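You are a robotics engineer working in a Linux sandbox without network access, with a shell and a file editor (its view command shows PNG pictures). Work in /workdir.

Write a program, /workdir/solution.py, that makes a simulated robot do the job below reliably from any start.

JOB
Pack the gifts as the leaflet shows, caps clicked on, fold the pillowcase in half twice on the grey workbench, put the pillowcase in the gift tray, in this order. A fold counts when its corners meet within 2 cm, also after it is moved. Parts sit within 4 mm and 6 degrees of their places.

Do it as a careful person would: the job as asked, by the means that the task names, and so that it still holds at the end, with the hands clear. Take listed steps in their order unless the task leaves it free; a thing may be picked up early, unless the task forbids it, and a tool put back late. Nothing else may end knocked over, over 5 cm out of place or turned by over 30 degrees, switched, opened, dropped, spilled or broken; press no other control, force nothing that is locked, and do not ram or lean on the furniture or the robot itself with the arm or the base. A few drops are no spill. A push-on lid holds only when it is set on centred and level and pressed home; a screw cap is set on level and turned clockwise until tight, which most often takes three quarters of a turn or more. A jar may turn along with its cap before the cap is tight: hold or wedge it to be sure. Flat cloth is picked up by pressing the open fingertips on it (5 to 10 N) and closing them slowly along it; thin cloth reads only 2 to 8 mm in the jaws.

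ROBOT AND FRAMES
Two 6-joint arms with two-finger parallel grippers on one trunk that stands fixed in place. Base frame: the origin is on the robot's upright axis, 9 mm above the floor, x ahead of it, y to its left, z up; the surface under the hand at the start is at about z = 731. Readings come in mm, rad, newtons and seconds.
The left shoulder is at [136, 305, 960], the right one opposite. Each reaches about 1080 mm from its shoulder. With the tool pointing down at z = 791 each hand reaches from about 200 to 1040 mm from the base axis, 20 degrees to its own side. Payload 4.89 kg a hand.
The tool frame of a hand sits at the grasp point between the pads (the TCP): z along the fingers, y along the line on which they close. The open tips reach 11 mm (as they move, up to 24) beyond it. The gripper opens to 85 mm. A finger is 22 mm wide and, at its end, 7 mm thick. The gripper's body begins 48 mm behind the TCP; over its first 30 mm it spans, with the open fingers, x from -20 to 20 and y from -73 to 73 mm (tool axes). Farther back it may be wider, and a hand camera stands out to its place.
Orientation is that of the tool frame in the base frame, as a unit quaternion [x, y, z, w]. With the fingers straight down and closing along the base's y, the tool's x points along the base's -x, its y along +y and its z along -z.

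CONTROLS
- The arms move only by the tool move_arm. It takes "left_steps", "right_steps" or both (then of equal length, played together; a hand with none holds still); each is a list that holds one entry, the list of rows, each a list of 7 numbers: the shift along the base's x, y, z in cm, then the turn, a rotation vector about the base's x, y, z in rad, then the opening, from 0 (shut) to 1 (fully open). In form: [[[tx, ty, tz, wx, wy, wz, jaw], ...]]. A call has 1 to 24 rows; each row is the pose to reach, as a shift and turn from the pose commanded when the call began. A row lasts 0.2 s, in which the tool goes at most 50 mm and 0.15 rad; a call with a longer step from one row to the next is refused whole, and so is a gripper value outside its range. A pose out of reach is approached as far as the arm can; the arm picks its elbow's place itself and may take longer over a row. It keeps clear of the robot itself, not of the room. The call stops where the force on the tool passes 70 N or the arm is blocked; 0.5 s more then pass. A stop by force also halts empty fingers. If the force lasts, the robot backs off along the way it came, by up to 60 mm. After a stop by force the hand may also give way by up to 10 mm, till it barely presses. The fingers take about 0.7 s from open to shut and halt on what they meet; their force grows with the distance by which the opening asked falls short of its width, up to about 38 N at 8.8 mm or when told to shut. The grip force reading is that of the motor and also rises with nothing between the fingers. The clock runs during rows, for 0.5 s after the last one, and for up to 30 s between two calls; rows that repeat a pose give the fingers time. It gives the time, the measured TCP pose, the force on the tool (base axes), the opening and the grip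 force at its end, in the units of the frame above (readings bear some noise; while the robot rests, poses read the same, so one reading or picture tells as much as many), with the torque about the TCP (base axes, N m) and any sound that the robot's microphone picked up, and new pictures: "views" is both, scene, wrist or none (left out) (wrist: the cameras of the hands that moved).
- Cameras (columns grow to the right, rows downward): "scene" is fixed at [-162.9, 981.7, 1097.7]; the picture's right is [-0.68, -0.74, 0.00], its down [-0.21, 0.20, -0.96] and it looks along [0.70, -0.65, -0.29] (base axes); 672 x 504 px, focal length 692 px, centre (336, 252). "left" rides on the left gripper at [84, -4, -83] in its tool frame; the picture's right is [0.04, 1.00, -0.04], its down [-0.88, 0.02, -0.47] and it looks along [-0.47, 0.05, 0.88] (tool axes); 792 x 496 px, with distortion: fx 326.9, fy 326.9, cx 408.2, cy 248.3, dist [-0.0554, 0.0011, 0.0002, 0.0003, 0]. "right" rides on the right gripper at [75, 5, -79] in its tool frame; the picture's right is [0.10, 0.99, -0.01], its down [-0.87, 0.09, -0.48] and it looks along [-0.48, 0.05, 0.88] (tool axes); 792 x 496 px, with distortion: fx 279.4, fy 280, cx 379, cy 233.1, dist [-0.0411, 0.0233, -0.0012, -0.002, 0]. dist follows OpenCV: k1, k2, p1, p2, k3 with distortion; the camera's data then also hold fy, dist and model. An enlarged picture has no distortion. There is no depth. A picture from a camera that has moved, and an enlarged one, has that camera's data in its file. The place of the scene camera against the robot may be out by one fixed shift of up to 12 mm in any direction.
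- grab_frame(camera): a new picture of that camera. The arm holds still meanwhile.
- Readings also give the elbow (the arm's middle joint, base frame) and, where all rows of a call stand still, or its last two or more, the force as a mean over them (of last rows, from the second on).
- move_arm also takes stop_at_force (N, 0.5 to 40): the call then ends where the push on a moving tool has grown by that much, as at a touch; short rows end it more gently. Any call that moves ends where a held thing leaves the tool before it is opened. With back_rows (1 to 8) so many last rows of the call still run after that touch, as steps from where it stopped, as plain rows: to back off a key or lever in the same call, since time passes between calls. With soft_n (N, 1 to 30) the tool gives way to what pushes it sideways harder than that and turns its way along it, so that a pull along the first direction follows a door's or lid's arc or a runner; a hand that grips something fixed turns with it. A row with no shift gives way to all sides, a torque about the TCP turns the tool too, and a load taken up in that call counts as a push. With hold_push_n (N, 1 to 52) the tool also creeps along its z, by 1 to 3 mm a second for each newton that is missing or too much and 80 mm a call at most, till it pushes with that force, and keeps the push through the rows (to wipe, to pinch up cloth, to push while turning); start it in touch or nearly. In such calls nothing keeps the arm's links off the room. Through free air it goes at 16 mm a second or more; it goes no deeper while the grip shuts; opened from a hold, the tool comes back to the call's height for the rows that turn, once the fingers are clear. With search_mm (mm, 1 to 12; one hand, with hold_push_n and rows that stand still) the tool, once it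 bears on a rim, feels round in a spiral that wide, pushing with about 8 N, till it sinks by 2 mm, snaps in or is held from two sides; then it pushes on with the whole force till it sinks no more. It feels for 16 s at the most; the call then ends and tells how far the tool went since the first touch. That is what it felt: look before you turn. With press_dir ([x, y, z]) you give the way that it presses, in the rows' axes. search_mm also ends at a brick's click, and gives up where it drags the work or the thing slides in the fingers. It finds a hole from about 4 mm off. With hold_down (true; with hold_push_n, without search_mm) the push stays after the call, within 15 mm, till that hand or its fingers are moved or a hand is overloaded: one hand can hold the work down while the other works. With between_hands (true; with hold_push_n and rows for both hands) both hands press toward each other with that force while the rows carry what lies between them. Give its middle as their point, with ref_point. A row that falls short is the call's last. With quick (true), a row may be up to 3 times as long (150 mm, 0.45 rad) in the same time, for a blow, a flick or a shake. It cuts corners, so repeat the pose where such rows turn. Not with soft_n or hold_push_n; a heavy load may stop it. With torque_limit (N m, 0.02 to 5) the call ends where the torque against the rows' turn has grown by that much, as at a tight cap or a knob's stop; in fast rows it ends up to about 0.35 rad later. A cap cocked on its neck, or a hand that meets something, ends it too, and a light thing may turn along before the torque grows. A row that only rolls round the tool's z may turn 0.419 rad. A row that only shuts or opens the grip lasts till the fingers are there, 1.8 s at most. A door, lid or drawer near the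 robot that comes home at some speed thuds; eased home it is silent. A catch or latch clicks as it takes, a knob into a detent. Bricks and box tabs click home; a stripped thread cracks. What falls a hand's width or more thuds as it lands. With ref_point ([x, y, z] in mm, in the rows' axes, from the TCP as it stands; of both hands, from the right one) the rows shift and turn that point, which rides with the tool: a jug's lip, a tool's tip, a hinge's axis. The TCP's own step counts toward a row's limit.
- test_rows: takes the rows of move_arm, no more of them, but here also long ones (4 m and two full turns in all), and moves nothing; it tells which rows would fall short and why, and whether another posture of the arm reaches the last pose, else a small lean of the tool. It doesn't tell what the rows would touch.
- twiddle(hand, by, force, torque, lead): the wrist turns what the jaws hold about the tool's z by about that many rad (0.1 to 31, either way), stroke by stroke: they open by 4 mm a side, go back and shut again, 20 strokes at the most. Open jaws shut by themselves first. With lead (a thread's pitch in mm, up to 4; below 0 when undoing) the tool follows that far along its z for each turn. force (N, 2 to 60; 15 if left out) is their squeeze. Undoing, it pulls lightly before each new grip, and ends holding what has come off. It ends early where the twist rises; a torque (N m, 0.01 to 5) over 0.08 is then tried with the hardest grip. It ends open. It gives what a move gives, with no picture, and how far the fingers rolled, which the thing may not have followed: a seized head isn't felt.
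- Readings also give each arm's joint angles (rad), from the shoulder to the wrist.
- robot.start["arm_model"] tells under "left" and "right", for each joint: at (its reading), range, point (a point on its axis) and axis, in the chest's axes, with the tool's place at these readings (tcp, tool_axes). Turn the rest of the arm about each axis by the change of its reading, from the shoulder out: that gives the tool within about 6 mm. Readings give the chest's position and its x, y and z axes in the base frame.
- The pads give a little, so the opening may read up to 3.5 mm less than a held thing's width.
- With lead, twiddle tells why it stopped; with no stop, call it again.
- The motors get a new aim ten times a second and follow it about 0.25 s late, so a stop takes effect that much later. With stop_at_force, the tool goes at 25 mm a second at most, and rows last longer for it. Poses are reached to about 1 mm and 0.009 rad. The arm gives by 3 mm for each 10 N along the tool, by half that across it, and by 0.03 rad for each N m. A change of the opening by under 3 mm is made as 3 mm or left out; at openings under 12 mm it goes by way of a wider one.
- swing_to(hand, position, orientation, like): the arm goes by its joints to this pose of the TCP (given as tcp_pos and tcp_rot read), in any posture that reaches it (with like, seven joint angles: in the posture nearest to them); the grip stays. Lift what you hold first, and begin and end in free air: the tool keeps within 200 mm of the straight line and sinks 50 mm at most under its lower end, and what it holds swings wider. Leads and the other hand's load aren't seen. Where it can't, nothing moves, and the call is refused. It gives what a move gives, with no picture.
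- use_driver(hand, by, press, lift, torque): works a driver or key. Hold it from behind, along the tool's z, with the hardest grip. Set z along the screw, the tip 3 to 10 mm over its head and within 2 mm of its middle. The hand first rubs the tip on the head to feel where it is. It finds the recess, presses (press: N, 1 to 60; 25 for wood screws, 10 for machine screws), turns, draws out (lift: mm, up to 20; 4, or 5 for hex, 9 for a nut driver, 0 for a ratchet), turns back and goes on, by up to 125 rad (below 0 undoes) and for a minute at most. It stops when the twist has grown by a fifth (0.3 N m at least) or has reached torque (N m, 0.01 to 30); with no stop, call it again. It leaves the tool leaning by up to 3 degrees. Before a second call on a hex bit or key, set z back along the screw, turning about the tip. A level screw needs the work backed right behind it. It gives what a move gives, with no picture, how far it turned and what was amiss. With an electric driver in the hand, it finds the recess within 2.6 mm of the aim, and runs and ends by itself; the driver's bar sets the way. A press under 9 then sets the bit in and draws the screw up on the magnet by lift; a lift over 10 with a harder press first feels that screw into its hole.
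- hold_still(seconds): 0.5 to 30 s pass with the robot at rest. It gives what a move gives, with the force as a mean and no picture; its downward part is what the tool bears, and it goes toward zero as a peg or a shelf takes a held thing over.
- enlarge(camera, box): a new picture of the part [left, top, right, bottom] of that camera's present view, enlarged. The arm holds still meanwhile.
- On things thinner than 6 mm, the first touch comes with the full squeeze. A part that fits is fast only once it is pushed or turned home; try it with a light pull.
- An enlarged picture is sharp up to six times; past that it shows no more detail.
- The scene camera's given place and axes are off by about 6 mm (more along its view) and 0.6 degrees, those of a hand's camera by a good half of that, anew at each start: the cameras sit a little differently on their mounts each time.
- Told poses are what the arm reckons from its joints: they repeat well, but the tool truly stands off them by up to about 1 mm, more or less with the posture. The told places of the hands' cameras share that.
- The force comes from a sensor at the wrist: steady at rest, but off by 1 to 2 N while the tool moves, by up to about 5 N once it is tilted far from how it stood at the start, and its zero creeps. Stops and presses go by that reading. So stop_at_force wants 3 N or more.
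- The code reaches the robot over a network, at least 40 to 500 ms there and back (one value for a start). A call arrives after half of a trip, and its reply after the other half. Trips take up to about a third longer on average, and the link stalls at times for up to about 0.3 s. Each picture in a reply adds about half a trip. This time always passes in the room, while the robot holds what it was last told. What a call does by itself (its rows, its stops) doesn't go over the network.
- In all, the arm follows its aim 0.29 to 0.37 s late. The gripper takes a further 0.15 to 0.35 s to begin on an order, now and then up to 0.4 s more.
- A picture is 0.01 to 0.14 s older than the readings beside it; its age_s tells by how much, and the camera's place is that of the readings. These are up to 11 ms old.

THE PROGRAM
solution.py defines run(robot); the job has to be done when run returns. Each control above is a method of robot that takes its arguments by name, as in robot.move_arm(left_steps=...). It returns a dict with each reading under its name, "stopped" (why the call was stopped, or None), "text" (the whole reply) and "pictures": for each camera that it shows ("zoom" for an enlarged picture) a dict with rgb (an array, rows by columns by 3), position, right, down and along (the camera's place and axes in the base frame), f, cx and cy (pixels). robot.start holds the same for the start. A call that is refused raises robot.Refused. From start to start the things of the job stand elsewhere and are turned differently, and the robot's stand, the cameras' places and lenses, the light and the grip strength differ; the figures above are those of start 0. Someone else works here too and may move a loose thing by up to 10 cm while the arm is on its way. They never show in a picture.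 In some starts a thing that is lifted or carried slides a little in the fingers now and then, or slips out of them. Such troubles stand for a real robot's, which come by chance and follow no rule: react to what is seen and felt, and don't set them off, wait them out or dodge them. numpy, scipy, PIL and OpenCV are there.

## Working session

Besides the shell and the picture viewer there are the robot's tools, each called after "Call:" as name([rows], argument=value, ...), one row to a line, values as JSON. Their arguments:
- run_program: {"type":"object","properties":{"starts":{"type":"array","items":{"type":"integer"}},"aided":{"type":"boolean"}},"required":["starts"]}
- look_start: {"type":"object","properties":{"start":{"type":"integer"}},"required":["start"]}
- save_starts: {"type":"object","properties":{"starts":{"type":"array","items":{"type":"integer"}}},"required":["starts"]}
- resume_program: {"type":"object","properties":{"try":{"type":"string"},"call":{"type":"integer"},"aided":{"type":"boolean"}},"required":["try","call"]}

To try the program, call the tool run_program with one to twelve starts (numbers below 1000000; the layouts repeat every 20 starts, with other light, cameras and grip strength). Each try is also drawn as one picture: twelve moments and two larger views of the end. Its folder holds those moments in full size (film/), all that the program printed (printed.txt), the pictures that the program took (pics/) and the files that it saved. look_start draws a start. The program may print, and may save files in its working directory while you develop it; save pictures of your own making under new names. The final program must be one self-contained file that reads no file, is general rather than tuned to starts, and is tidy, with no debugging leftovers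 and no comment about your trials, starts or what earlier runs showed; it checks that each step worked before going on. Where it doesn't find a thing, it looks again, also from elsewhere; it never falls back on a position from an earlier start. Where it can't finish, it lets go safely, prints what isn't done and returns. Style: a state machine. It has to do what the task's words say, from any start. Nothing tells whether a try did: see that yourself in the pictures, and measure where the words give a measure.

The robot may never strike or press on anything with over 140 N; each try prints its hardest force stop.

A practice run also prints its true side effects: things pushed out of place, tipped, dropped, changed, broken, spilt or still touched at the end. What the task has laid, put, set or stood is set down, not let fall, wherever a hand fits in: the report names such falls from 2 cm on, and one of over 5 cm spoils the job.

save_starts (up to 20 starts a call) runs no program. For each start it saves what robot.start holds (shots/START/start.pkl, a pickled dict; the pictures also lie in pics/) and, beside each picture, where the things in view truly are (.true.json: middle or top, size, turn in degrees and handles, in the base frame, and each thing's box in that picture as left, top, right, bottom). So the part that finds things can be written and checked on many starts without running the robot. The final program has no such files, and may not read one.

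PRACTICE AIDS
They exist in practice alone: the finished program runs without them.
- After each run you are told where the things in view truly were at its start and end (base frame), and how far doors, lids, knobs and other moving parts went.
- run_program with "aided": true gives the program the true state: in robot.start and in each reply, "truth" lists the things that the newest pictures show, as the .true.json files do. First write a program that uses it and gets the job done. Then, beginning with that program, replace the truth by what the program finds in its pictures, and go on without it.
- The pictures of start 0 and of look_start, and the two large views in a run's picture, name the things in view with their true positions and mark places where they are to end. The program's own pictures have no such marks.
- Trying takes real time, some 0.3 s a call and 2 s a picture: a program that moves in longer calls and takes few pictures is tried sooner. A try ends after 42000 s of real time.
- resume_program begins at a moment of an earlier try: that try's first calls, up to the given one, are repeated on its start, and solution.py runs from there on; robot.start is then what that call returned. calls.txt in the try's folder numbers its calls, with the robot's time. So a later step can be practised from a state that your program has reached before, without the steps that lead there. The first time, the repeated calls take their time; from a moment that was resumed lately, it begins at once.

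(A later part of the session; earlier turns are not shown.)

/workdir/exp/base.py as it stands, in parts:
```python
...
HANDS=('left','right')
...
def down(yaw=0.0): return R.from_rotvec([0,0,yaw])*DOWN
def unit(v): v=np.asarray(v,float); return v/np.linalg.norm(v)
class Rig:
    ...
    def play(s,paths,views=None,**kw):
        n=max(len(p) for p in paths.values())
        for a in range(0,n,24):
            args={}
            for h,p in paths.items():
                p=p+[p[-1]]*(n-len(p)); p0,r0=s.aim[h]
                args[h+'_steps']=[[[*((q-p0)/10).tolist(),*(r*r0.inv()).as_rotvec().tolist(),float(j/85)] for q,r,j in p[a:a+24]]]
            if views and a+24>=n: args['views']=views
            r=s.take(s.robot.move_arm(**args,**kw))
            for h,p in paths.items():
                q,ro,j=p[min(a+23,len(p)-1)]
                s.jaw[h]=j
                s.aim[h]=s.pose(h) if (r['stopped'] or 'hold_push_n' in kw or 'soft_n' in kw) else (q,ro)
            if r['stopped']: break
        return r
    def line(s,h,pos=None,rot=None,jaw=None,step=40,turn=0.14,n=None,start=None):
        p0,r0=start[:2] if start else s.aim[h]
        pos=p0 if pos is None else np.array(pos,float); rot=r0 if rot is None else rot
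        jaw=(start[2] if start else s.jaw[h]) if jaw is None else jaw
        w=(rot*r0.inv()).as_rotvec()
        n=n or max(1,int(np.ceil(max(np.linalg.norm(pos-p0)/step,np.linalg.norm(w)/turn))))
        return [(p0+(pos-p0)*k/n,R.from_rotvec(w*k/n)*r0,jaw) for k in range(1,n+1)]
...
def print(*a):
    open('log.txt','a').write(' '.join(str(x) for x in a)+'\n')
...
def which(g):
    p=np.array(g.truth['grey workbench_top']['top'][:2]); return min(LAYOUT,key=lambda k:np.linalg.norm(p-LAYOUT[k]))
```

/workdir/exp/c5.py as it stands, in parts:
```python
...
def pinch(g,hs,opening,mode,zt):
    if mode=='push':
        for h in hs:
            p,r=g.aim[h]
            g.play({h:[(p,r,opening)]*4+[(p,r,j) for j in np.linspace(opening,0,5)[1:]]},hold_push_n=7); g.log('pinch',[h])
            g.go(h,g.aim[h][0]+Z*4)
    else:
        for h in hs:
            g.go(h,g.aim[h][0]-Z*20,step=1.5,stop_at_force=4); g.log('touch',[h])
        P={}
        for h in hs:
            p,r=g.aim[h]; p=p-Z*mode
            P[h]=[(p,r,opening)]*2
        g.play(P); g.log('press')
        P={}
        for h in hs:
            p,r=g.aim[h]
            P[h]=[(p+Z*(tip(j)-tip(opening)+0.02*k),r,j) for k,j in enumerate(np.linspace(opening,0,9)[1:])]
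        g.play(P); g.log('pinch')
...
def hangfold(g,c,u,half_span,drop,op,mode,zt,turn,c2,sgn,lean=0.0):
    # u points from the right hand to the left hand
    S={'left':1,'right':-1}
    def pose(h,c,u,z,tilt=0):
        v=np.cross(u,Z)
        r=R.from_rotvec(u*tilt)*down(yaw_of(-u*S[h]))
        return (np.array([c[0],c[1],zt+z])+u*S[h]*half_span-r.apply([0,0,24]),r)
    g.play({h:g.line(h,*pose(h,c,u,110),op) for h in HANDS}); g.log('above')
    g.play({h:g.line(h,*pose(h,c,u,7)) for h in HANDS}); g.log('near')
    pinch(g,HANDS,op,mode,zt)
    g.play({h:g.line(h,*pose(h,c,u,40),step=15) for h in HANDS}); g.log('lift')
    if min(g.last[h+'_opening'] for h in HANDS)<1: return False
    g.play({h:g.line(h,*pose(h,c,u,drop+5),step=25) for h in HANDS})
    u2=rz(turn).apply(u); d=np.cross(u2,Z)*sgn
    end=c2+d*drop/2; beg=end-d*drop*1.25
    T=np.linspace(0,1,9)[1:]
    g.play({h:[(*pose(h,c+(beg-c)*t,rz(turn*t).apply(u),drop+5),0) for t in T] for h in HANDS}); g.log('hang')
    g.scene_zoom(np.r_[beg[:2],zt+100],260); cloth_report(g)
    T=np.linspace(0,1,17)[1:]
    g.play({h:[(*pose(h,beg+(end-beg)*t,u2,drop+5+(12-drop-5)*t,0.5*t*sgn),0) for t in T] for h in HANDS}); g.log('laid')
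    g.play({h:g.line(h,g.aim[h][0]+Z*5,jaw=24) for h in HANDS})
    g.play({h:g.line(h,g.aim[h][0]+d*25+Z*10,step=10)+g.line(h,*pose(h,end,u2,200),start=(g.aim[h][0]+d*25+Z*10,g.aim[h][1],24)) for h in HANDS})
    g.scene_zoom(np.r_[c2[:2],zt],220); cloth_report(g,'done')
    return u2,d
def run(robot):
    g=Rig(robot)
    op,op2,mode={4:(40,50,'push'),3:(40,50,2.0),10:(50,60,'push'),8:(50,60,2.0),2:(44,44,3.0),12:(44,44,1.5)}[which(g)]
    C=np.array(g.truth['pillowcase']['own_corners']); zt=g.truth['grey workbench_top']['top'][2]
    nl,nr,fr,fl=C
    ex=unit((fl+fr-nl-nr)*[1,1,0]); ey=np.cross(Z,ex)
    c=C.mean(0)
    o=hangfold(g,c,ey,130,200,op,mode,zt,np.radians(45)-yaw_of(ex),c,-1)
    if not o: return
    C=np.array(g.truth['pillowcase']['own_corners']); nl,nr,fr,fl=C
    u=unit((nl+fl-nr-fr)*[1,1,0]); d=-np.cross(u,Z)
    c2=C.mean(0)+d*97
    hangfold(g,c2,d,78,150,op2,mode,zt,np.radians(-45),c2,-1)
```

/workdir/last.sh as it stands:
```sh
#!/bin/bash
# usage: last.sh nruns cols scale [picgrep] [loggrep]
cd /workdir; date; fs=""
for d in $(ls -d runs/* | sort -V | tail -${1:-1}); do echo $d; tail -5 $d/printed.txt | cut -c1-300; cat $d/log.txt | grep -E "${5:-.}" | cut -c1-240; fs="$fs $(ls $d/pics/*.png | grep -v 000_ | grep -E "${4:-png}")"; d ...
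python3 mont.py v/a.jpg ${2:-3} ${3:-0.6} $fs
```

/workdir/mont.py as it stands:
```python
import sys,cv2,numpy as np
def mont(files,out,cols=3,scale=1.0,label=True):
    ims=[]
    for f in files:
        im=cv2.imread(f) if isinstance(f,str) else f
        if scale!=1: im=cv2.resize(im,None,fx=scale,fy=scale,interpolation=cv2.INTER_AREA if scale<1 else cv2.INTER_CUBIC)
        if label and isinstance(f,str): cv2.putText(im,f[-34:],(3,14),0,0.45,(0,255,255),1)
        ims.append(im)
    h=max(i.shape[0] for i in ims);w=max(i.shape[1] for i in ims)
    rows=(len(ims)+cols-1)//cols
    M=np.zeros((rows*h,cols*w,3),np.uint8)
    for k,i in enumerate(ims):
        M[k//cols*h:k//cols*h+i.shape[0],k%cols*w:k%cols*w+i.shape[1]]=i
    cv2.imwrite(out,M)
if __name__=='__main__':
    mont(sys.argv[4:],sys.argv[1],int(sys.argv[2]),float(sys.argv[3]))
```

```bash
/workdir/last.sh 6 4 0.6 png "pinch|CLOTH done|press|lift|limit"
```

```text
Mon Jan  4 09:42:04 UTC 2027
runs/008_start2
[5] press t=11.1 real=16 l:[533.6, 70.0, 761.9] F[-0.7, 0.5, 6.2] o44.0 g0.2 r:[495.6, -187.0, 762.3] F[-0.6, -0.2, 6.6] o44.5 g0.8  
[6] pinch t=19.6 real=46 l:[533.9, 69.8, 764.0] F[-1.7, 0.4, 8.4] o2.5 g23.8 r:[495.0, -187.1, 764.8] F[-0.8, -0.1, 7.2] o5.9 g2.3  
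[7] lift t=21.7 real=54 l:[533.6, 69.8, 802.8] F[0.4, -0.2, -0.4] o2.5 g24.2 r:[495.3, -188.0, 802.6] F[0.2, 0.2, -0.7] o2.5 g24.0  
CLOTH done [[461, 107, 740], [676, -104, 740], [680, -105, 742], [463, 104, 742]] top 755.0 open 0.53 d03 4 d12 5 d01 301 d23 301 d02 305 d13 298
[19] press t=47.6 real=118 l:[392.9, -74.6, 900.4] F[0.5, -0.4, 0.2] o44.5 g0.1 r:[544.3, -133.5, 900.4] F[-0.4, -0.5, 0.0] o44.5 g0.1  {'stops so far': 2}
[20] pinch t=50.5 real=120 l:[392.6, -74.4, 902.7] F[0.2, -0.3, -0.2] o0.0 g19.6 r:[543.9, -133.4, 902.1] F[-0.3, 0.1, -0.1] o0.0 g18.6  {'stops so far': 2}
[21] lift t=51.8 real=121 l:[400.2, -81.0, 888.8] F[-0.1, -0.1, -0.4] o0.0 g19.3 r:[546.4, -116.9, 888.3] F[-0.1, -0.2, -0.3] o0.0 g18.3  {'stops so far': 2}
runs/008_start3
[5] press t=11.3 real=16 l:[555.8, 121.2, 760.4] F[-0.8, 0.4, 4.4] o40.5 g0.7 r:[551.6, -138.4, 759.8] F[-0.1, -0.7, 4.1] o40.1 g1.0  
[6] pinch t=16.7 real=32 l:[556.1, 121.3, 762.2] F[0.8, -1.2, 4.6] o2.4 g24.6 r:[551.5, -138.3, 761.5] F[0.6, -0.5, 3.8] o2.4 g24.8  
[7] lift t=18.3 real=39 l:[555.7, 121.2, 799.6] F[0.0, -0.1, -0.1] o2.4 g25.3 r:[550.8, -138.4, 799.7] F[1.0, -0.3, 0.0] o2.4 g25.1  
CLOTH done [[502, 157, 737], [717, -56, 737], [719, -55, 739], [502, 155, 739]] top 751.0 open 0.53 d03 3 d12 3 d01 303 d23 302 d02 303 d13 301
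[19] press t=46.8 real=107 l:[440.3, -32.4, 788.9] F[0.3, -0.1, 0.4] o50.3 g0.0 r:[586.4, -58.5, 785.8] F[0.6, -0.7, 0.4] o50.3 g0.1  
[20] pinch t=49.8 real=109 l:[440.1, -32.4, 792.3] F[0.0, 0.3, 0.0] o0.0 g19.9 r:[586.6, -58.5, 789.3] F[0.3, -0.7, -0.4] o0.0 g18.4  
[21] lift t=51.7 real=111 l:[440.2, -32.1, 843.5] F[-0.3, -0.1, -0.4] o0.0 g20.1 r:[586.2, -58.6, 841.0] F[0.5, 0.2, -0.9] o0.0 g17.6  
runs/008_start4
[3] pinch t=12.8 real=30 l:[573.1, 175.9, 762.9] F[-0.8, 0.2, 7.1] o2.3 g18.1  
[5] pinch t=21.9 real=67 r:[571.6, -83.8, 763.5] F[0.6, 1.4, 7.2] o2.3 g16.9  
[7] lift t=24.2 real=77 l:[571.0, 176.5, 799.4] F[0.3, -0.2, -0.1] o2.3 g18.1 r:[570.5, -84.0, 799.0] F[-0.1, 0.4, 0.1] o2.3 g17.2  
CLOTH done [[520, 214, 739], [734, 0, 740], [736, 1, 742], [520, 210, 741]] top 757.0 open 0.53 d03 4 d12 3 d01 303 d23 301 d02 303 d13 300
[17] pinch t=43.5 real=130 l:[455.5, 24.9, 895.3] F[-0.3, 0.2, 0.8] o0.0 g28.8  {'stops so far': 2}
[19] pinch t=47.5 real=133 r:[603.0, -13.3, 891.5] F[0.3, 0.3, 0.2] o0.0 g32.1  {'stops so far': 2}
[21] lift t=49.5 real=134 l:[456.7, 23.8, 897.8] F[-0.5, 0.7, 0.0] o0.0 g29.1 r:[603.5, -10.9, 894.8] F[0.1, 1.1, -0.4] o0.0 g32.0 stopped in row 2 (left hand): the arm was blocked (arm near the other arm); the commanded  {'stops so far': 3
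runs/008_start8
[5] press t=10.1 real=18 l:[603.0, 263.6, 771.8] F[-0.5, 0.6, 4.0] o50.5 g0.5 r:[610.9, 4.0, 771.5] F[-0.5, -0.3, 4.0] o50.5 g0.3  
[6] pinch t=18.2 real=49 l:[603.5, 263.5, 775.0] F[0.1, 0.2, 4.1] o2.3 g41.9 r:[611.0, 4.2, 774.8] F[-0.4, -0.3, 4.3] o2.3 g18.5  
[7] lift t=19.4 real=54 l:[602.6, 263.2, 813.8] F[0.6, 0.4, -0.5] o2.3 g42.1 r:[610.9, 3.4, 813.2] F[0.2, 1.2, -0.4] o2.3 g18.7  
CLOTH done [[569, 272, 750], [748, 29, 751], [753, 27, 753], [575, 270, 752]] top 766.0 open 0.53 d03 7 d12 6 d01 302 d23 301 d02 306 d13 297
[19] press t=41.5 real=109 l:[490.8, 77.0, 804.5] F[-0.4, 0.1, 0.1] o60.3 g0.0 r:[602.5, 49.5, 786.6] F[-0.6, -0.5, 0.3] o60.3 g0.0  
[20] pinch t=43.8 real=111 l:[490.5, 77.0, 810.0] F[0.5, -0.6, -0.4] o0.0 g33.9 r:[602.4, 49.5, 792.6] F[-0.3, 0.1, -0.2] o0.0 g34.2  
[21] lift t=45.2 real=112 l:[490.8, 76.9, 859.8] F[0.4, -0.2, 0.1] o0.0 g34.0 r:[603.0, 49.5, 841.1] F[-0.3, 0.2, -0.5] o0.0 g33.9  
runs/008_start10
[3] pinch t=8.7 real=14 l:[625.7, 106.4, 766.0] F[2.0, -1.0, 6.3] o2.5 g33.0  
[5] pinch t=18.0 real=53 r:[585.3, -150.2, 765.8] F[-0.5, 0.0, 7.1] o2.8 g3.5  
[7] lift t=20.5 real=63 l:[625.5, 106.3, 801.3] F[0.4, 0.1, -0.1] o2.5 g32.3 r:[584.8, -150.9, 801.4] F[0.4, 0.4, -0.1] o2.5 g33.1  
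CLOTH done [[556, 146, 741], [768, -69, 742], [770, -68, 745], [553, 142, 743]] top 760.0 open 0.54 d03 5 d12 4 d01 302 d23 302 d02 303 d13 301
[17] pinch t=40.0 real=118 l:[484.3, -38.8, 903.4] F[0.7, -0.1, 0.0] o0.0 g26.3  {'stops so far': 2}
[19] pinch t=44.3 real=121 r:[636.6, -92.6, 899.4] F[-0.3, -0.3, 0.1] o0.0 g24.2  {'stops so far': 2}
[21] lift t=46.4 real=123 l:[493.1, -46.3, 890.5] F[-0.1, -0.3, -0.1] o0.0 g26.6 r:[638.0, -78.1, 890.9] F[-0.3, -0.3, 0.4] o0.0 g23.3  {'stops so far': 2}
runs/008_start12
[5] press t=11.3 real=18 l:[632.7, -37.3, 763.1] F[-0.7, 0.4, 3.9] o44.4 g0.2 r:[564.6, -288.8, 762.9] F[-0.5, 0.4, 5.1] o44.4 g0.5  
[6] pinch t=15.5 real=34 l:[633.0, -37.6, 765.4] F[0.0, 0.2, 2.1] o2.4 g20.6 r:[565.1, -288.4, 765.0] F[-0.4, -0.1, 5.8] o2.4 g20.8  
[7] lift t=17.0 real=41 l:[631.9, -37.3, 804.3] F[-0.2, -0.1, -0.1] o2.4 g21.0 r:[564.9, -288.4, 803.3] F[-0.2, 0.1, -0.2] o2.4 g21.3  
CLOTH done [[547, 2, 740], [762, -209, 741], [764, -209, 743], [547, 0, 742]] top 755.0 open 0.53 d03 3 d12 3 d01 301 d23 301 d02 303 d13 300
[19] press t=40.5 real=103 l:[476.0, -178.0, 820.2] F[0.1, 0.4, 0.3] o44.4 g0.0 r:[628.3, -245.0, 804.7] F[-0.5, -0.2, 0.3] o44.4 g0.0  
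[20] pinch t=43.9 real=105 l:[475.9, -177.9, 822.3] F[0.0, 0.3, 0.2] o0.0 g16.0 r:[628.4, -245.0, 806.4] F[-0.2, -0.1, -0.1] o0.0 g17.4  
[21] lift t=45.6 real=106 l:[476.0, -177.8, 875.2] F[-0.3, -0.3, -0.1] o0.0 g16.6 r:[628.3, -245.3, 859.0] F[-0.1, -0.2, -0.6] o0.0 g16.8  
```

View /workdir/v/a.jpg

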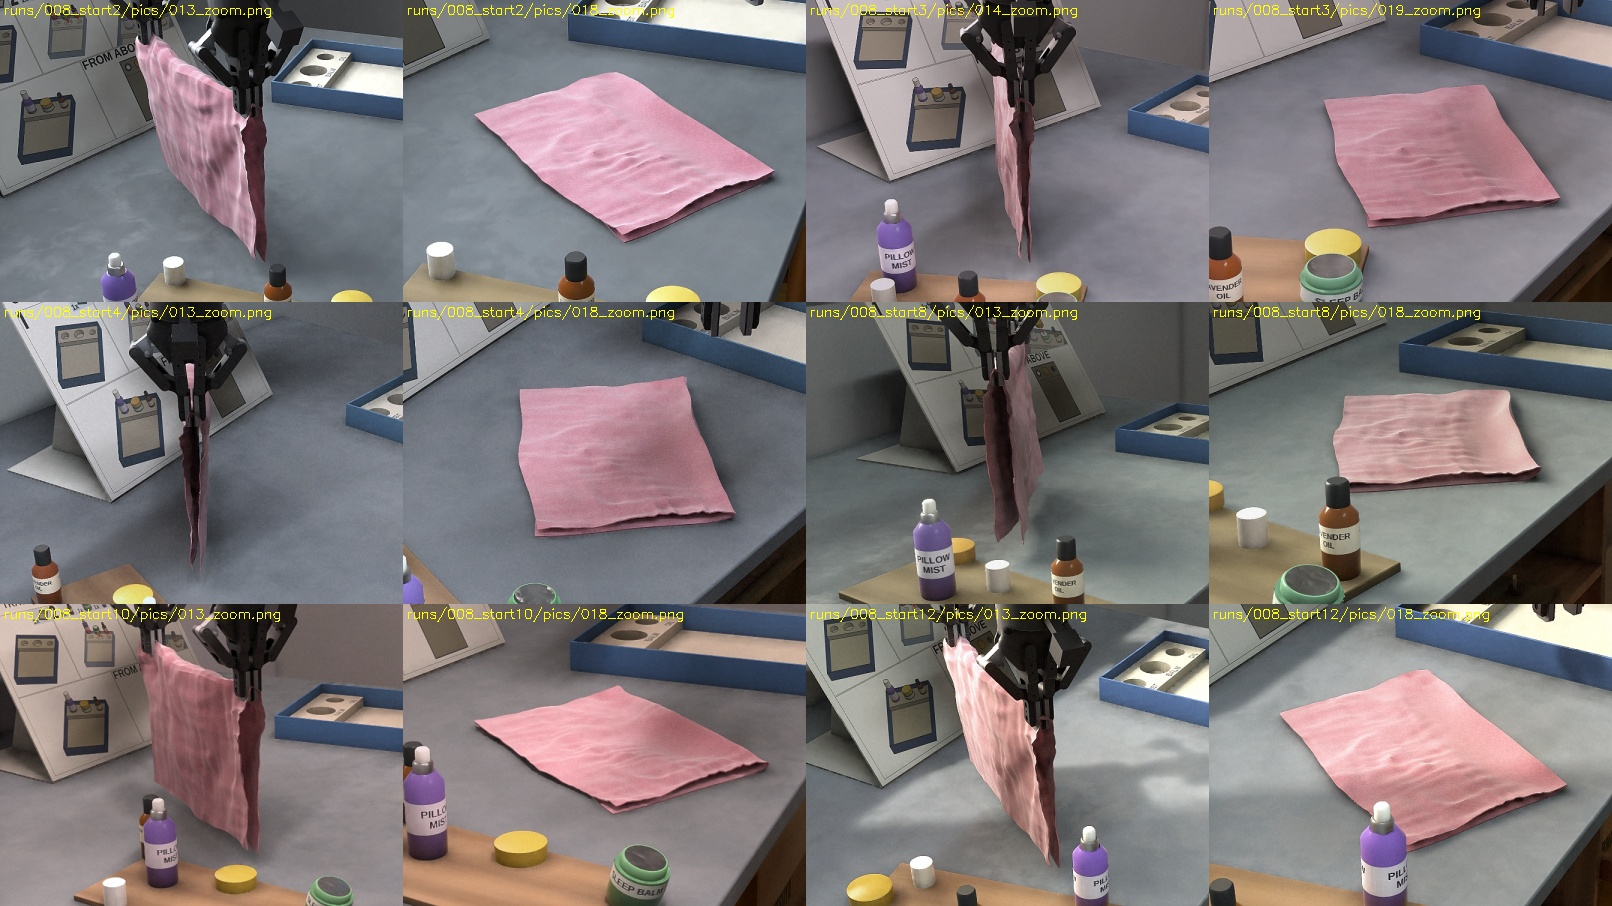

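```bash
cd /workdir && cat > exp/kin.py <<'E'
def segment_gap(a0, a1, b0, b1):
    t = np.linspace(0, 1, 12)[:, None]
    pts = a0 + t * (a1 - a0)
    d = b1 - b0
    s = np.clip((pts - b0) @ d / max(d @ d, 1e-9), 0, 1)
    return np.linalg.norm(pts - b0 - s[:, None] * d, axis=1).min()
class Arm:
    def __init__(self, model, chest):
        pt = np.array(model['point']) + chest; ax = np.array(model['axis'])
        n = ax[1]
        across = lambda v: np.linalg.norm(v - (v @ n) * n)
        self.base = pt[0]
        self.offsets = [(pt[k] - pt[0]) @ n for k in (1, 3, 5)]
        self.upper = across(pt[3] - pt[1]); self.fore = across(pt[4] - pt[3])
        self.wrist = abs((pt[6] - pt[5]) @ ax[5])
        self.hand = abs((np.array(model['tcp']) + chest - pt[5]) @ ax[6])
        self.roll_limit = model['range'][6][1]
    def solve(self, pos, rot):
        x, y, a = rot.as_matrix().T
        w = pos - self.hand * a
        d = w - self.base; rho = np.hypot(d[0], d[1])
        if rho < abs(self.offsets[2]) + 60: return None
        phi = np.arctan2(d[1], d[0]) - np.arcsin(self.offsets[2] / rho)
        e = np.array([np.cos(phi), np.sin(phi), 0]); n = np.cross(Z, e)
        if abs(a @ n) > 0.96: return None
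        u = unit(np.cross(a, n)); v = w - self.wrist * u
        r, h = (v - self.base) @ e, (v - self.base)[2]; span = np.hypot(r, h)
        spare = min(self.upper + self.fore - span, span - 150)
        if spare < 0: return None
        lift = np.arctan2(h, r) + np.arccos((span**2 + self.upper**2 - self.fore**2) / (2 * span * self.upper))
        elbow = self.base + self.upper * (np.cos(lift) * e + np.sin(lift) * Z)
        roll = np.arctan2(np.cross(-u, x) @ a, -u @ x)
        o1, o2, o3 = (o * n for o in self.offsets); side = unit(o3)
        links = [(self.base + o1, elbow + o1, 62), (elbow + o1 + side*10, elbow + o2, 62), (elbow + o2, v - o3 + o2, 45),
                 (v - o3 + o2 - side * 15, v + side * 15, 45), (v, w, 42), (w - a * 15, w + a * 150, 42),
                 (pos - a * 55 - y * 45, pos - a * 55 + y * 45, 25), (pos - a * 110 + x * 30, pos - a * 90 + x * 88, 25)]
        return dict(spare=spare, roll=roll, links=links, phi=phi, pitch=np.arctan2(u[2], u@e))
def arms_gap(A, B):
    return min(segment_gap(a0, a1, b0, b1) - ra - rb for a0, a1, ra in A['links'] for b0, b1, rb in B['links'])
E
cat > exp/t1.py <<'E'
import json
def load(s):
    d=pickle.load(open(f'shots/{s}/start.pkl','rb')); T={}
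    for c in ('scene','left','right'):
        for t in json.load(open(f'shots/{s}/pics/000_{c}.true.json'))['things']: T[t['name']]=t
    return d,T
from builtins import print
d,T=load(0)
A={h:Arm(d['arm_model'][h],np.array(d['chest position'])) for h in HANDS}
for h in HANDS:
    s=A[h].solve(np.array(d[h+'_tcp_pos']),R.from_quat(d[h+'_tcp_rot'])); print(vars(A[h]),s['roll'],s['phi'],s['links'][2][0],d[h+'_elbow'])
for l,r in (([456.7, 23.8, 897.8],[603.5, -10.9, 894.8]),([392.9, -74.6, 900.4],[544.3, -133.5, 900.4]),([440.3, -32.4, 788.9],[586.4, -58.5, 785.8]),([490.8, 77.0, 804.5],[602.5, 49.5, 786.6]),([476.0, -178.0, 820.2],[628.3, -245.0, 804.7])):
    print(arms_gap(A['left'].solve(np.array(l),down(0)),A['right'].solve(np.array(r),down(np.pi))))
def yaw_of(v): return np.arctan2(v[1],v[0])
def pair(c,u,span,z,tilt=0):
    S=[]
    for h,s in (('left',1),('right',-1)):
        r=R.from_rotvec(u*tilt)*down(yaw_of(-u*s)); S.append(A[h].solve(np.r_[c[:2],z]+u*s*span-r.apply([0,0,24]),r))
    if None in S: return np.array([-99,-99,-99])
    return np.array([arms_gap(*S),min(s['spare'] for s in S),min(175-abs(np.degrees(s['roll'])) for s in S)])
for st in range(20):
    d,T=load(st); C=np.array(T['pillowcase']['own_corners']); nl,nr,fr,fl=C; zt=nl[2]
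    ex=unit((fl+fr-nl-nr)*[1,1,0]); ey=np.cross(Z,ex); res=[]
    for ang in (-100,-90,-80,-70,-60,60,70,80,90,100):
      for sg in (1,-1):
        c=C.mean(0)-ex*20
        u=R.from_rotvec([0,0,np.radians(ang)]).apply([0,1,0]); dd=np.cross(u,Z)*sg
        m=np.min([pair(c-dd*150,u,130,zt+205),pair(c+dd*100,u,130,zt+12,.5*sg)],0)
        u2=dd*np.sign(dd[1]); m2=np.min([pair(c,u2,78,zt),pair(c,u2,78,zt+155)],0)
        res.append((min(*m[:2],*m2[:2],m[2]*5),ang,sg,m.round(),m2.round()))
    res.sort(key=lambda r:-r[0]); print(st,*res[0][1:],'|',*res[1][1:])
E
cat exp/base.py exp/kin.py exp/t1.py > /tmp/t.py; python3 /tmp/t.py
```

```text
{'base': array([ 60. , 420.2, 960.1]), 'offsets': [np.float64(-138.04098), np.float64(-7.053240000000011), np.float64(-134.00857999999997)], 'upper': np.float64(425.0025815312174), 'fore': np.float64(392.0435789027662), 'wrist': np.float64(99.97976999999995), 'hand': np.float64(242.07659999999981), 'roll_limit': 3.05433} 0.5785339131857629 0.5785329975578946 [ -57.8  334.9 1359.5] [-58.2, 335.0, 1359.0]
{'base': array([  60. , -419.8,  960.1]), 'offsets': [np.float64(137.96352), np.float64(6.976750000000025), np.float64(134.02401)], 'upper': np.float64(425.0051475474378), 'fore': np.float64(391.99975607076686), 'wrist': np.float64(100.03919999999998), 'hand': np.float64(242.02469999999997), 'roll_limit': 3.05433} 0.6264625314309092 0.6244634813728311 [ 162.  -337.7 1364.5] [162.1, -338.0, 1363.9]
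-5.366363015364229
2.605281957142566
-17.51738945114657
-19.893954465237456
-8.612714394311851
0 -60 -1 [74. 44. 11.] [72. 62. 86.] | -70 1 [72. 23.  7.] [72. 75. 96.]
1 60 -1 [83. 35. 24.] [ 71. 177.  79.] | 70 -1 [75. 31. 14.] [ 72. 190.  89.]
2 60 1 [87. 89. 29.] [ 72. 229.  83.] | 60 -1 [ 75. 126.  24.] [ 72. 229.  83.]
3 60 -1 [90. 71. 30.] [ 71. 268.  78.] | 70 -1 [79. 64. 20.] [ 72. 280.  88.]
4 -60 -1 [85. 76. 26.] [ 71. 232.  80.] | -70 -1 [76. 70. 15.] [ 72. 245.  90.]
5 100 -1 [47.  0. -1.] [ 72. 226.  94.] | -100 1 [-99. -99. -99.] [ 72. 223.  95.]
6 60 -1 [80. 78. 21.] [ 72. 191.  82.] | 70 -1 [74. 74. 11.] [ 72. 204.  92.]
7 100 1 [18. 17. -0.] [ 72. 157.  85.] | 90 -1 [53.  4. -2.] [ 72. 147.  96.]
8 -60 -1 [75. 84. 15.] [ 72. 150.  85.] | -70 1 [74. 59. 12.] [ 72. 162.  95.]
9 60 -1 [78. 16. 17.] [72. 92. 82.] | 70 -1 [73. 15.  7.] [ 72. 105.  92.]
10 60 -1 [88. 34. 29.] [ 70. 219.  77.] | 70 -1 [78. 28. 18.] [ 72. 232.  87.]
11 -60 -1 [77. 25. 17.] [ 72. 100.  82.] | -70 -1 [73. 25.  7.] [ 72. 113.  92.]
12 60 1 [77. 74. 18.] [ 72. 142.  87.] | 60 -1 [ 58. 104.  12.] [ 72. 142.  87.]
13 -60 -1 [73. 92. 14.] [ 72. 144.  86.] | -60 1 [78. 59. 19.] [ 72. 144.  86.]
14 -60 -1 [76. 24. 14.] [72. 74. 84.] | -70 -1 [72. 25.  5.] [72. 87. 94.]
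15 -60 -1 [84. 40. 25.] [ 71. 190.  79.] | -70 -1 [76. 36. 15.] [ 72. 203.  89.]
16 60 -1 [90. 25. 31.] [ 70. 226.  76.] | -60 -1 [91. 21. 31.] [ 70. 230.  75.]
17 -60 -1 [81. 72. 22.] [ 72. 193.  82.] | -70 -1 [74. 68. 12.] [ 72. 206.  92.]
18 -70 -1 [79. 77. 19.] [ 72. 281.  89.] | -60 -1 [89. 85. 29.] [ 71. 274.  79.]
19 -60 -1 [82. 90. 23.] [ 72. 222.  82.] | -70 -1 [75. 85. 13.] [ 72. 234.  92.]
```

```bash
cd /workdir && python3 - <<'E'
s=open('exp/c5.py').read()
s=s[:s.index('def run(robot)')]
s=s.replace("np.linspace(opening,0,9)[1:]","np.linspace(opening,0,6)[1:]").replace("pose(h,c,u,7))","pose(h,c,u,5))")
open('exp/hf.py','w').write(s)
E
cat > exp/c6.py <<'E'
def run(robot):
    g=Rig(robot)
    op,op2,mode,mode2,ang,sp,off={4:(44,50,2.5,2.5,-70,78,97),3:(44,60,2.5,2.5,70,78,97),10:(44,70,2.5,3.5,65,78,97),8:(44,50,2.5,4,-65,78,97),2:(44,60,2.5,4,70,72,92),12:(44,44,2.5,3,65,82,100)}[which(g)]
    C=np.array(g.truth['pillowcase']['own_corners']); zt=g.truth['grey workbench_top']['top'][2]
    nl,nr,fr,fl=C
    ex=unit((fl+fr-nl-nr)*[1,1,0]); ey=np.cross(Z,ex)
    c=C.mean(0)
    o=hangfold(g,c,ey,130,200,op,mode,zt,np.radians(ang)-yaw_of(ex),c-ex*20,-1)
    if not o: return
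    C=np.array(g.truth['pillowcase']['own_corners']); nl,nr,fr,fl=C
    u=unit((nl+fl-nr-fr)*[1,1,0]); d=-np.cross(u,Z)
    c2=C.mean(0)+d*off
    u2=d*np.sign(d[1])
    g.play({h:g.line(h,np.r_[c2[:2],zt+220]+u2*s*140,down(yaw_of(-u2*s))) for h,s in (('left',1),('right',-1))})
    hangfold(g,c2,u2,sp,150,op2,mode2,zt,yaw_of(ey)-yaw_of(u2),c,-1)
E
cat exp/base.py exp/hf.py exp/c6.py > solution.py
```

```text
(no output)
```

Call:
run_program(starts=[2,3,4,8,10,12], aided=true)

```text
start 2: the program crashed; ended at 22 s after 9 calls; force stops 0; side effects: gt case is still touched; picture: runs/009_start2/film.png
truly, at the start (base frame, mm): pillow mist bottle middle [635.0, 298.0, 797.0], turned -36.0 degrees; sleep balm jar middle [423.0, 363.0, 765.0], turned 90.0 degrees; lavender oil bottle middle [471.0, 255.0, 786.0], turned 107.0 degrees; white spray cap middle [612.0, 198.0, 761.0], turned 61.0 degrees; balm lid middle [395.0, 218.0, 755.0], turned -38.0 degrees; pillowcase middle [519.0, -63.0, 740.0], its own corners [[335.0, 120.0, 740.0], [295.0, -179.0, 740.0], [694.0, -237.0, 741.0], [734.0, 61.0, 740.0]], 100% lying open; grey workbench top [688.0, -114.0, 739.0], turned -97.0 degrees; gift tray top [415.0, -418.0, 743.0], turned -97.0 degrees; gift set leaflet middle [905.0, -176.0, 870.0], turned -117.0 degrees; small gift board middle [497.0, 267.0, 743.0], turned -97.0 degrees; gift tray middle [453.0, -423.0, 758.0], turned -97.0 degrees
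truly, at the end (base frame, mm): pillow mist bottle middle [635.0, 298.0, 797.0], turned -36.0 degrees; sleep balm jar middle [423.0, 363.0, 765.0], turned 90.0 degrees; lavender oil bottle middle [471.0, 255.0, 786.0], turned 107.0 degrees; white spray cap middle [612.0, 198.0, 761.0], turned 61.0 degrees; balm lid middle [395.0, 218.0, 755.0], turned -38.0 degrees; pillowcase middle [515.0, -62.0, 857.0], its own corners [[537.0, 93.0, 759.0], [490.0, -205.0, 759.0], [498.0, -208.0, 759.0], [539.0, 89.0, 764.0]], 5% lying open; grey workbench top [688.0, -114.0, 739.0], turned -97.0 degrees; gift tray top [415.0, -418.0, 743.0], turned -97.0 degrees; small gift board middle [497.0, 267.0, 743.0], turned -97.0 degrees; gift tray middle [453.0, -423.0, 758.0], turned -97.0 degrees; gift set leaflet middle [905.0, -176.0, 870.0], turned -117.0 degrees
Traceback (most recent call last):
  File "solution.py", line 121, in run
    o=hangfold(g,c,ey,130,200,op,mode,zt,np.radians(ang)-yaw_of(ex),c-ex*20,-1)
  File "solution.py", line 106, in hangfold
    g.play({h:[(*pose(h,c+(beg-c)*t,rz(turn*t).apply(u),drop+5),0) for t in T] for h in HANDS}); g.log('hang')
    ~~~~~~^^^^^^^^^^^^^^^^^^^^^^^^^^^^^^^^^^^^^^^^^^^^^^^^^^^^^^^^^^^^^^^^^^^^^^^^^^^^^^^^^^^^^
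  File "solution.py", line 35, in play
    r=s.take(s.robot.move_arm(**args,**kw))
             ~~~~~~~~~~~~~~~~^^^^^^^^^^^^^
Refused: row 1 steps farther than a row can; nothing moved

start 3: the program crashed; ended at 19 s after 9 calls; force stops 0; side effects: gt case is still touched; picture: runs/009_start3/film.png
truly, at the start (base frame, mm): pillow mist bottle middle [657.0, 317.0, 798.0], turned -26.0 degrees; sleep balm jar middle [437.0, 303.0, 767.0], turned 163.0 degrees; lavender oil bottle middle [507.0, 359.0, 786.0], turned -45.0 degrees; white spray cap middle [639.0, 359.0, 758.0], turned -110.0 degrees; balm lid middle [490.0, 230.0, 752.0], turned 162.0 degrees; pillowcase middle [558.0, -12.0, 737.0], its own corners [[353.0, 146.0, 737.0], [351.0, -156.0, 737.0], [754.0, -163.0, 738.0], [756.0, 138.0, 737.0]], 100% lying open; grey workbench top [732.0, -41.0, 736.0], turned -90.0 degrees; gift tray top [497.0, -377.0, 740.0], turned -90.0 degrees; small gift board middle [562.0, 317.0, 740.0], turned -63.0 degrees; gift tray middle [539.0, -377.0, 757.0], turned -90.0 degrees
truly, at the end (base frame, mm): pillow mist bottle middle [657.0, 317.0, 798.0], turned -26.0 degrees; sleep balm jar middle [437.0, 303.0, 767.0], turned 163.0 degrees; lavender oil bottle middle [507.0, 359.0, 786.0], turned -45.0 degrees; white spray cap middle [639.0, 359.0, 758.0], turned -110.0 degrees; balm lid middle [490.0, 230.0, 752.0], turned 162.0 degrees; pillowcase middle [554.0, -11.0, 853.0], its own corners [[557.0, 145.0, 756.0], [539.0, -155.0, 757.0], [560.0, -160.0, 757.0], [559.0, 140.0, 760.0]], 6% lying open; grey workbench top [732.0, -41.0, 736.0], turned -90.0 degrees; gift tray top [497.0, -377.0, 740.0], turned -90.0 degrees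; small gift board middle [562.0, 317.0, 740.0], turned -63.0 degrees; gift tray middle [539.0, -377.0, 757.0], turned -90.0 degrees; gift set leaflet middle [957.0, -128.0, 878.0], turned -99.0 degrees
Traceback (most recent call last):
  File "solution.py", line 121, in run
    o=hangfold(g,c,ey,130,200,op,mode,zt,np.radians(ang)-yaw_of(ex),c-ex*20,-1)
  File "solution.py", line 106, in hangfold
    g.play({h:[(*pose(h,c+(beg-c)*t,rz(turn*t).apply(u),drop+5),0) for t in T] for h in HANDS}); g.log('hang')
    ~~~~~~^^^^^^^^^^^^^^^^^^^^^^^^^^^^^^^^^^^^^^^^^^^^^^^^^^^^^^^^^^^^^^^^^^^^^^^^^^^^^^^^^^^^^
  File "solution.py", line 35, in play
    r=s.take(s.robot.move_arm(**args,**kw))
             ~~~~~~~~~~~~~~~~^^^^^^^^^^^^^
Refused: row 1 steps farther than a row can; nothing moved

start 4: the program crashed; ended at 21 s after 9 calls; force stops 0; side effects: gt case is still touched; picture: runs/009_start4/film.png
truly, at the start (base frame, mm): pillow mist bottle middle [480.0, 418.0, 795.0], turned -55.0 degrees; sleep balm jar middle [420.0, 324.0, 759.0], turned -165.0 degrees; lavender oil bottle middle [671.0, 408.0, 784.0], turned -78.0 degrees; white spray cap middle [567.0, 419.0, 759.0], turned 160.0 degrees; balm lid middle [593.0, 349.0, 754.0], turned -82.0 degrees; pillowcase middle [576.0, 43.0, 738.0], its own corners [[369.0, 198.0, 739.0], [372.0, -104.0, 739.0], [774.0, -105.0, 740.0], [772.0, 196.0, 739.0]], 100% lying open; grey workbench top [751.0, 16.0, 738.0], turned -89.0 degrees; gift tray top [525.0, -323.0, 742.0], turned -89.0 degrees; gift tray middle [562.0, -323.0, 757.0], turned -89.0 degrees; small gift board middle [555.0, 390.0, 742.0], turned -106.0 degrees; gift set leaflet middle [945.0, 4.0, 875.0], turned -80.0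 degrees
truly, at the end (base frame, mm): pillow mist bottle middle [480.0, 418.0, 795.0], turned -55.0 degrees; sleep balm jar middle [420.0, 324.0, 759.0], turned -165.0 degrees; lavender oil bottle middle [671.0, 408.0, 784.0], turned -78.0 degrees; white spray cap middle [567.0, 419.0, 759.0], turned 160.0 degrees; balm lid middle [593.0, 349.0, 754.0], turned -82.0 degrees; pillowcase middle [574.0, 44.0, 856.0], its own corners [[564.0, 201.0, 760.0], [556.0, -100.0, 759.0], [585.0, -104.0, 759.0], [567.0, 196.0, 763.0]], 6% lying open; grey workbench top [751.0, 16.0, 738.0], turned -89.0 degrees; gift tray top [525.0, -323.0, 742.0], turned -89.0 degrees; small gift board middle [555.0, 390.0, 742.0], turned -106.0 degrees; gift tray middle [562.0, -323.0, 757.0], turned -89.0 degrees; gift set leaflet middle [945.0, 4.0, 875.0], turned -80.0 degrees
Traceback (most recent call last):
  File "solution.py", line 121, in run
    o=hangfold(g,c,ey,130,200,op,mode,zt,np.radians(ang)-yaw_of(ex),c-ex*20,-1)
  File "solution.py", line 106, in hangfold
    g.play({h:[(*pose(h,c+(beg-c)*t,rz(turn*t).apply(u),drop+5),0) for t in T] for h in HANDS}); g.log('hang')
    ~~~~~~^^^^^^^^^^^^^^^^^^^^^^^^^^^^^^^^^^^^^^^^^^^^^^^^^^^^^^^^^^^^^^^^^^^^^^^^^^^^^^^^^^^^^
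  File "solution.py", line 35, in play
    r=s.take(s.robot.move_arm(**args,**kw))
             ~~~~~~~~~~~~~~~~^^^^^^^^^^^^^
Refused: row 1 steps farther than a row can; nothing moved

start 8: the program ran to its end; ended at 62 s after 29 calls; force stops 0; side effects: none; picture: runs/009_start8/film.png
truly, at the start (base frame, mm): pillow mist bottle middle [598.0, 461.0, 810.0], turned 132.0 degrees; sleep balm jar middle [416.0, 514.0, 777.0], turned -55.0 degrees; lavender oil bottle middle [451.0, 429.0, 798.0], turned -88.0 degrees; white spray cap middle [553.0, 418.0, 772.0], turned -125.0 degrees; balm lid middle [656.0, 378.0, 766.0], turned 75.0 degrees; pillowcase middle [612.0, 130.0, 750.0], its own corners [[399.0, 278.0, 750.0], [412.0, -23.0, 750.0], [815.0, -11.0, 752.0], [802.0, 290.0, 750.0]], 100% lying open; grey workbench top [787.0, 110.0, 750.0], turned -87.0 degrees; gift tray top [570.0, -237.0, 753.0], turned -87.0 degrees; small gift board middle [560.0, 448.0, 754.0], turned -95.0 degrees; gift tray middle [610.0, -235.0, 769.0], turned -87.0 degrees
truly, at the end (base frame, mm): pillow mist bottle middle [598.0, 461.0, 810.0], turned 132.0 degrees; sleep balm jar middle [416.0, 514.0, 777.0], turned -55.0 degrees; lavender oil bottle middle [451.0, 429.0, 798.0], turned -88.0 degrees; white spray cap middle [553.0, 418.0, 772.0], turned -125.0 degrees; balm lid middle [656.0, 378.0, 766.0], turned 75.0 degrees; pillowcase middle [586.0, 135.0, 754.0], its own corners [[666.0, 38.0, 751.0], [667.0, 51.0, 750.0], [652.0, 43.0, 750.0], [652.0, 37.0, 755.0]], 27% lying open; grey workbench top [787.0, 110.0, 750.0], turned -87.0 degrees; small gift board middle [560.0, 448.0, 754.0], turned -95.0 degrees; gift tray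 middle [610.0, -235.0, 769.0], turned -87.0 degrees

start 10: the program crashed; ended at 26 s after 9 calls; force stops 0; side effects: gt case is still touched; picture: runs/009_start10/film.png
truly, at the start (base frame, mm): pillow mist bottle middle [697.0, 281.0, 799.0], turned 156.0 degrees; sleep balm jar middle [488.0, 337.0, 768.0], turned 90.0 degrees; lavender oil bottle middle [733.0, 214.0, 787.0], turned -3.0 degrees; white spray cap middle [728.0, 346.0, 762.0], turned -174.0 degrees; balm lid middle [611.0, 272.0, 756.0], turned -81.0 degrees; pillowcase middle [609.0, -26.0, 741.0], its own corners [[428.0, 158.0, 741.0], [385.0, -140.0, 741.0], [783.0, -202.0, 743.0], [826.0, 96.0, 741.0]], 100% lying open; grey workbench top [778.0, -79.0, 740.0], turned -98.0 degrees; gift tray top [501.0, -380.0, 744.0], turned -98.0 degrees; small gift board middle [634.0, 313.0, 744.0], turned -109.0 degrees; gift tray middle [540.0, -385.0, 760.0], turned -98.0 degrees
truly, at the end (base frame, mm): pillow mist bottle middle [697.0, 281.0, 799.0], turned 156.0 degrees; sleep balm jar middle [488.0, 337.0, 768.0], turned 90.0 degrees; lavender oil bottle middle [733.0, 214.0, 787.0], turned -3.0 degrees; white spray cap middle [728.0, 346.0, 762.0], turned -174.0 degrees; balm lid middle [611.0, 272.0, 756.0], turned -81.0 degrees; pillowcase middle [607.0, -25.0, 858.0], its own corners [[618.0, 132.0, 761.0], [571.0, -165.0, 761.0], [592.0, -173.0, 761.0], [622.0, 126.0, 765.0]], 7% lying open; grey workbench top [778.0, -79.0, 740.0], turned -98.0 degrees; small gift board middle [634.0, 313.0, 744.0], turned -109.0 degrees; gift tray middle [540.0, -385.0, 760.0], turned -98.0 degrees; gift set leaflet middle [988.0, -239.0, 866.0], turned -111.0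 degrees
Traceback (most recent call last):
  File "solution.py", line 121, in run
    o=hangfold(g,c,ey,130,200,op,mode,zt,np.radians(ang)-yaw_of(ex),c-ex*20,-1)
  File "solution.py", line 106, in hangfold
    g.play({h:[(*pose(h,c+(beg-c)*t,rz(turn*t).apply(u),drop+5),0) for t in T] for h in HANDS}); g.log('hang')
    ~~~~~~^^^^^^^^^^^^^^^^^^^^^^^^^^^^^^^^^^^^^^^^^^^^^^^^^^^^^^^^^^^^^^^^^^^^^^^^^^^^^^^^^^^^^
  File "solution.py", line 35, in play
    r=s.take(s.robot.move_arm(**args,**kw))
             ~~~~~~~~~~~~~~~~^^^^^^^^^^^^^
Refused: row 1 steps farther than a row can; nothing moved

start 12: the program crashed; ended at 17 s after 9 calls; force stops 0; side effects: gt case is still touched; picture: runs/009_start12/film.png
truly, at the start (base frame, mm): pillow mist bottle middle [539.0, 95.0, 803.0], turned -4.0 degrees; sleep balm jar middle [502.0, 199.0, 772.0], turned 177.0 degrees; lavender oil bottle middle [641.0, 201.0, 790.0], turned -66.0 degrees; white spray cap middle [751.0, 102.0, 763.0], turned -3.0 degrees; balm lid middle [798.0, 147.0, 756.0], turned -66.0 degrees; pillowcase middle [602.0, -167.0, 740.0], its own corners [[441.0, 35.0, 740.0], [367.0, -257.0, 740.0], [756.0, -361.0, 742.0], [830.0, -69.0, 740.0]], 100% lying open; grey workbench top [764.0, -238.0, 740.0], turned -104.0 degrees; gift tray top [453.0, -507.0, 744.0], turned -104.0 degrees; small gift board middle [649.0, 142.0, 744.0], turned -92.0 degrees; gift set leaflet middle [958.0, -319.0, 874.0], turned -104.0 degrees; gift tray middle [495.0, -517.0, 761.0], turned -104.0 degrees
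truly, at the end (base frame, mm): pillow mist bottle middle [539.0, 95.0, 803.0], turned -4.0 degrees; sleep balm jar middle [502.0, 199.0, 772.0], turned 177.0 degrees; lavender oil bottle middle [641.0, 201.0, 790.0], turned -66.0 degrees; white spray cap middle [751.0, 102.0, 763.0], turned -3.0 degrees; balm lid middle [798.0, 147.0, 756.0], turned -66.0 degrees; pillowcase middle [600.0, -166.0, 857.0], its own corners [[638.0, -14.0, 760.0], [560.0, -306.0, 760.0], [564.0, -310.0, 760.0], [640.0, -20.0, 764.0]], 6% lying open; grey workbench top [764.0, -238.0, 740.0], turned -104.0 degrees; gift tray top [453.0, -507.0, 744.0], turned -104.0 degrees; small gift board middle [649.0, 142.0, 744.0], turned -92.0 degrees; gift tray middle [495.0, -517.0, 761.0], turned -104.0 degrees; gift set leaflet middle [958.0, -319.0, 874.0], turned -104.0 degrees
Traceback (most recent call last):
  File "solution.py", line 121, in run
    o=hangfold(g,c,ey,130,200,op,mode,zt,np.radians(ang)-yaw_of(ex),c-ex*20,-1)
  File "solution.py", line 106, in hangfold
    g.play({h:[(*pose(h,c+(beg-c)*t,rz(turn*t).apply(u),drop+5),0) for t in T] for h in HANDS}); g.log('hang')
    ~~~~~~^^^^^^^^^^^^^^^^^^^^^^^^^^^^^^^^^^^^^^^^^^^^^^^^^^^^^^^^^^^^^^^^^^^^^^^^^^^^^^^^^^^^^
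  File "solution.py", line 35, in play
    r=s.take(s.robot.move_arm(**args,**kw))
             ~~~~~~~~~~~~~~~~^^^^^^^^^^^^^
Refused: row 1 steps farther than a row can; nothing moved
```

```bash
/workdir/last.sh 6 4 0.6 png "CLOTH done|lift|limit|block"
```

```text
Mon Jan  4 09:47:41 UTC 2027
runs/009_start2
           ~~~~~~~~~~~~^^
Refused: row 1 steps farther than a row can; nothing moved
[7] lift t=19.5 real=50 l:[533.4, 69.4, 802.8] F[-0.3, -0.3, -0.4] o2.5 g14.7 r:[495.4, -187.5, 802.5] F[0.0, 0.5, -0.4] o2.5 g11.0  
runs/009_start3
           ~~~~~~~~~~~~^^
Refused: row 1 steps farther than a row can; nothing moved
[7] lift t=16.1 real=37 l:[556.2, 121.4, 799.9] F[0.1, 0.0, -0.2] o2.4 g21.6 r:[550.6, -138.8, 800.0] F[0.9, 0.5, -0.7] o2.4 g24.0  
runs/009_start4
           ~~~~~~~~~~~~^^
Refused: row 1 steps farther than a row can; nothing moved
[7] lift t=18.9 real=58 l:[571.8, 176.3, 801.8] F[-0.2, -0.7, 0.1] o2.3 g24.3 r:[571.6, -83.9, 801.5] F[0.1, 0.9, 0.1] o2.3 g21.8  
runs/009_start8
[7] lift t=17.9 real=43 l:[603.5, 263.4, 813.8] F[0.3, -1.4, -0.1] o2.3 g28.1 r:[610.7, 3.1, 813.7] F[0.1, 1.2, -1.0] o2.3 g22.1  
CLOTH done [[761, 127, 750], [488, -3, 751], [485, -7, 753], [755, 125, 752]] top 766.0 open 0.54 d03 7 d12 5 d01 302 d23 301 d02 307 d13 296
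[22] lift t=49.7 real=144 l:[546.0, 217.6, 813.6] F[0.0, -0.5, -0.7] o3.2 g15.1 r:[613.8, 78.0, 813.7] F[-0.8, 0.9, -0.6] o3.5 g41.2  
CLOTH done [[666, 38, 751], [667, 51, 750], [652, 43, 750], [652, 37, 755]] top 786.0 open 0.27 d03 15 d12 17 d01 13 d23 8 d02 15 d13 21
runs/009_start10
           ~~~~~~~~~~~~^^
Refused: row 1 steps farther than a row can; nothing moved
[7] lift t=23.4 real=60 l:[625.8, 106.6, 804.2] F[0.1, -0.1, -0.1] o2.8 g13.4 r:[585.3, -149.9, 803.4] F[0.0, 0.3, -0.1] o2.5 g29.3  
runs/009_start12
           ~~~~~~~~~~~~^^
Refused: row 1 steps farther than a row can; nothing moved
[7] lift t=14.9 real=30 l:[632.3, -37.5, 803.9] F[-0.1, 0.0, 0.2] o2.8 g13.2 r:[564.7, -288.8, 803.9] F[-0.3, 0.5, -0.7] o2.4 g19.2  
```

View /workdir/v/a.jpg

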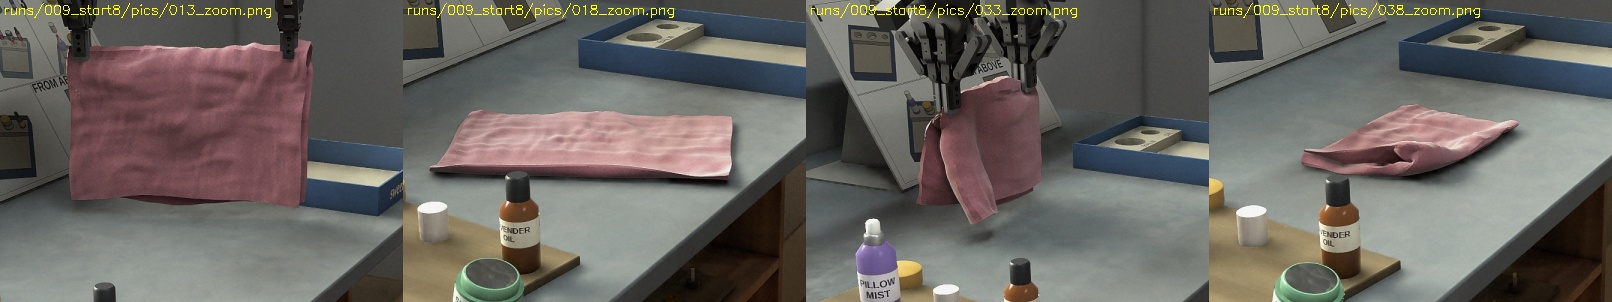

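```bash
cd /workdir && python3 - <<'E'
s=open('exp/base.py').read()
s=s.replace("""        n=max(len(p) for p in paths.values())
        for a in range(0,n,24):""","""        n=max(len(p) for p in paths.values())
        paths={h:p+[p[-1]]*(n-len(p)) for h,p in paths.items()}
        out={h:[] for h in paths}; prev={h:(*s.aim[h],s.jaw[h]) for h in paths}
        for k in range(n):
            m=max(len(s.line(h,*paths[h][k],step=48,turn=0.145,start=prev[h])) for h in paths)
            for h in paths:
                out[h]+=s.line(h,*paths[h][k],n=m,start=prev[h]); prev[h]=paths[h][k]
        paths=out; n=max(len(p) for p in paths.values())
        for a in range(0,n,24):""")
open('exp/base.py','w').write(s)
s=open('exp/c6.py').read()
s=s.replace("8:(44,50,2.5,4,-65,78,97)","8:(44,60,2.5,3,-65,83,102)")
open('exp/c6.py','w').write(s)
E
cat exp/base.py exp/hf.py exp/c6.py > solution.py
```

```text
(no output)
```

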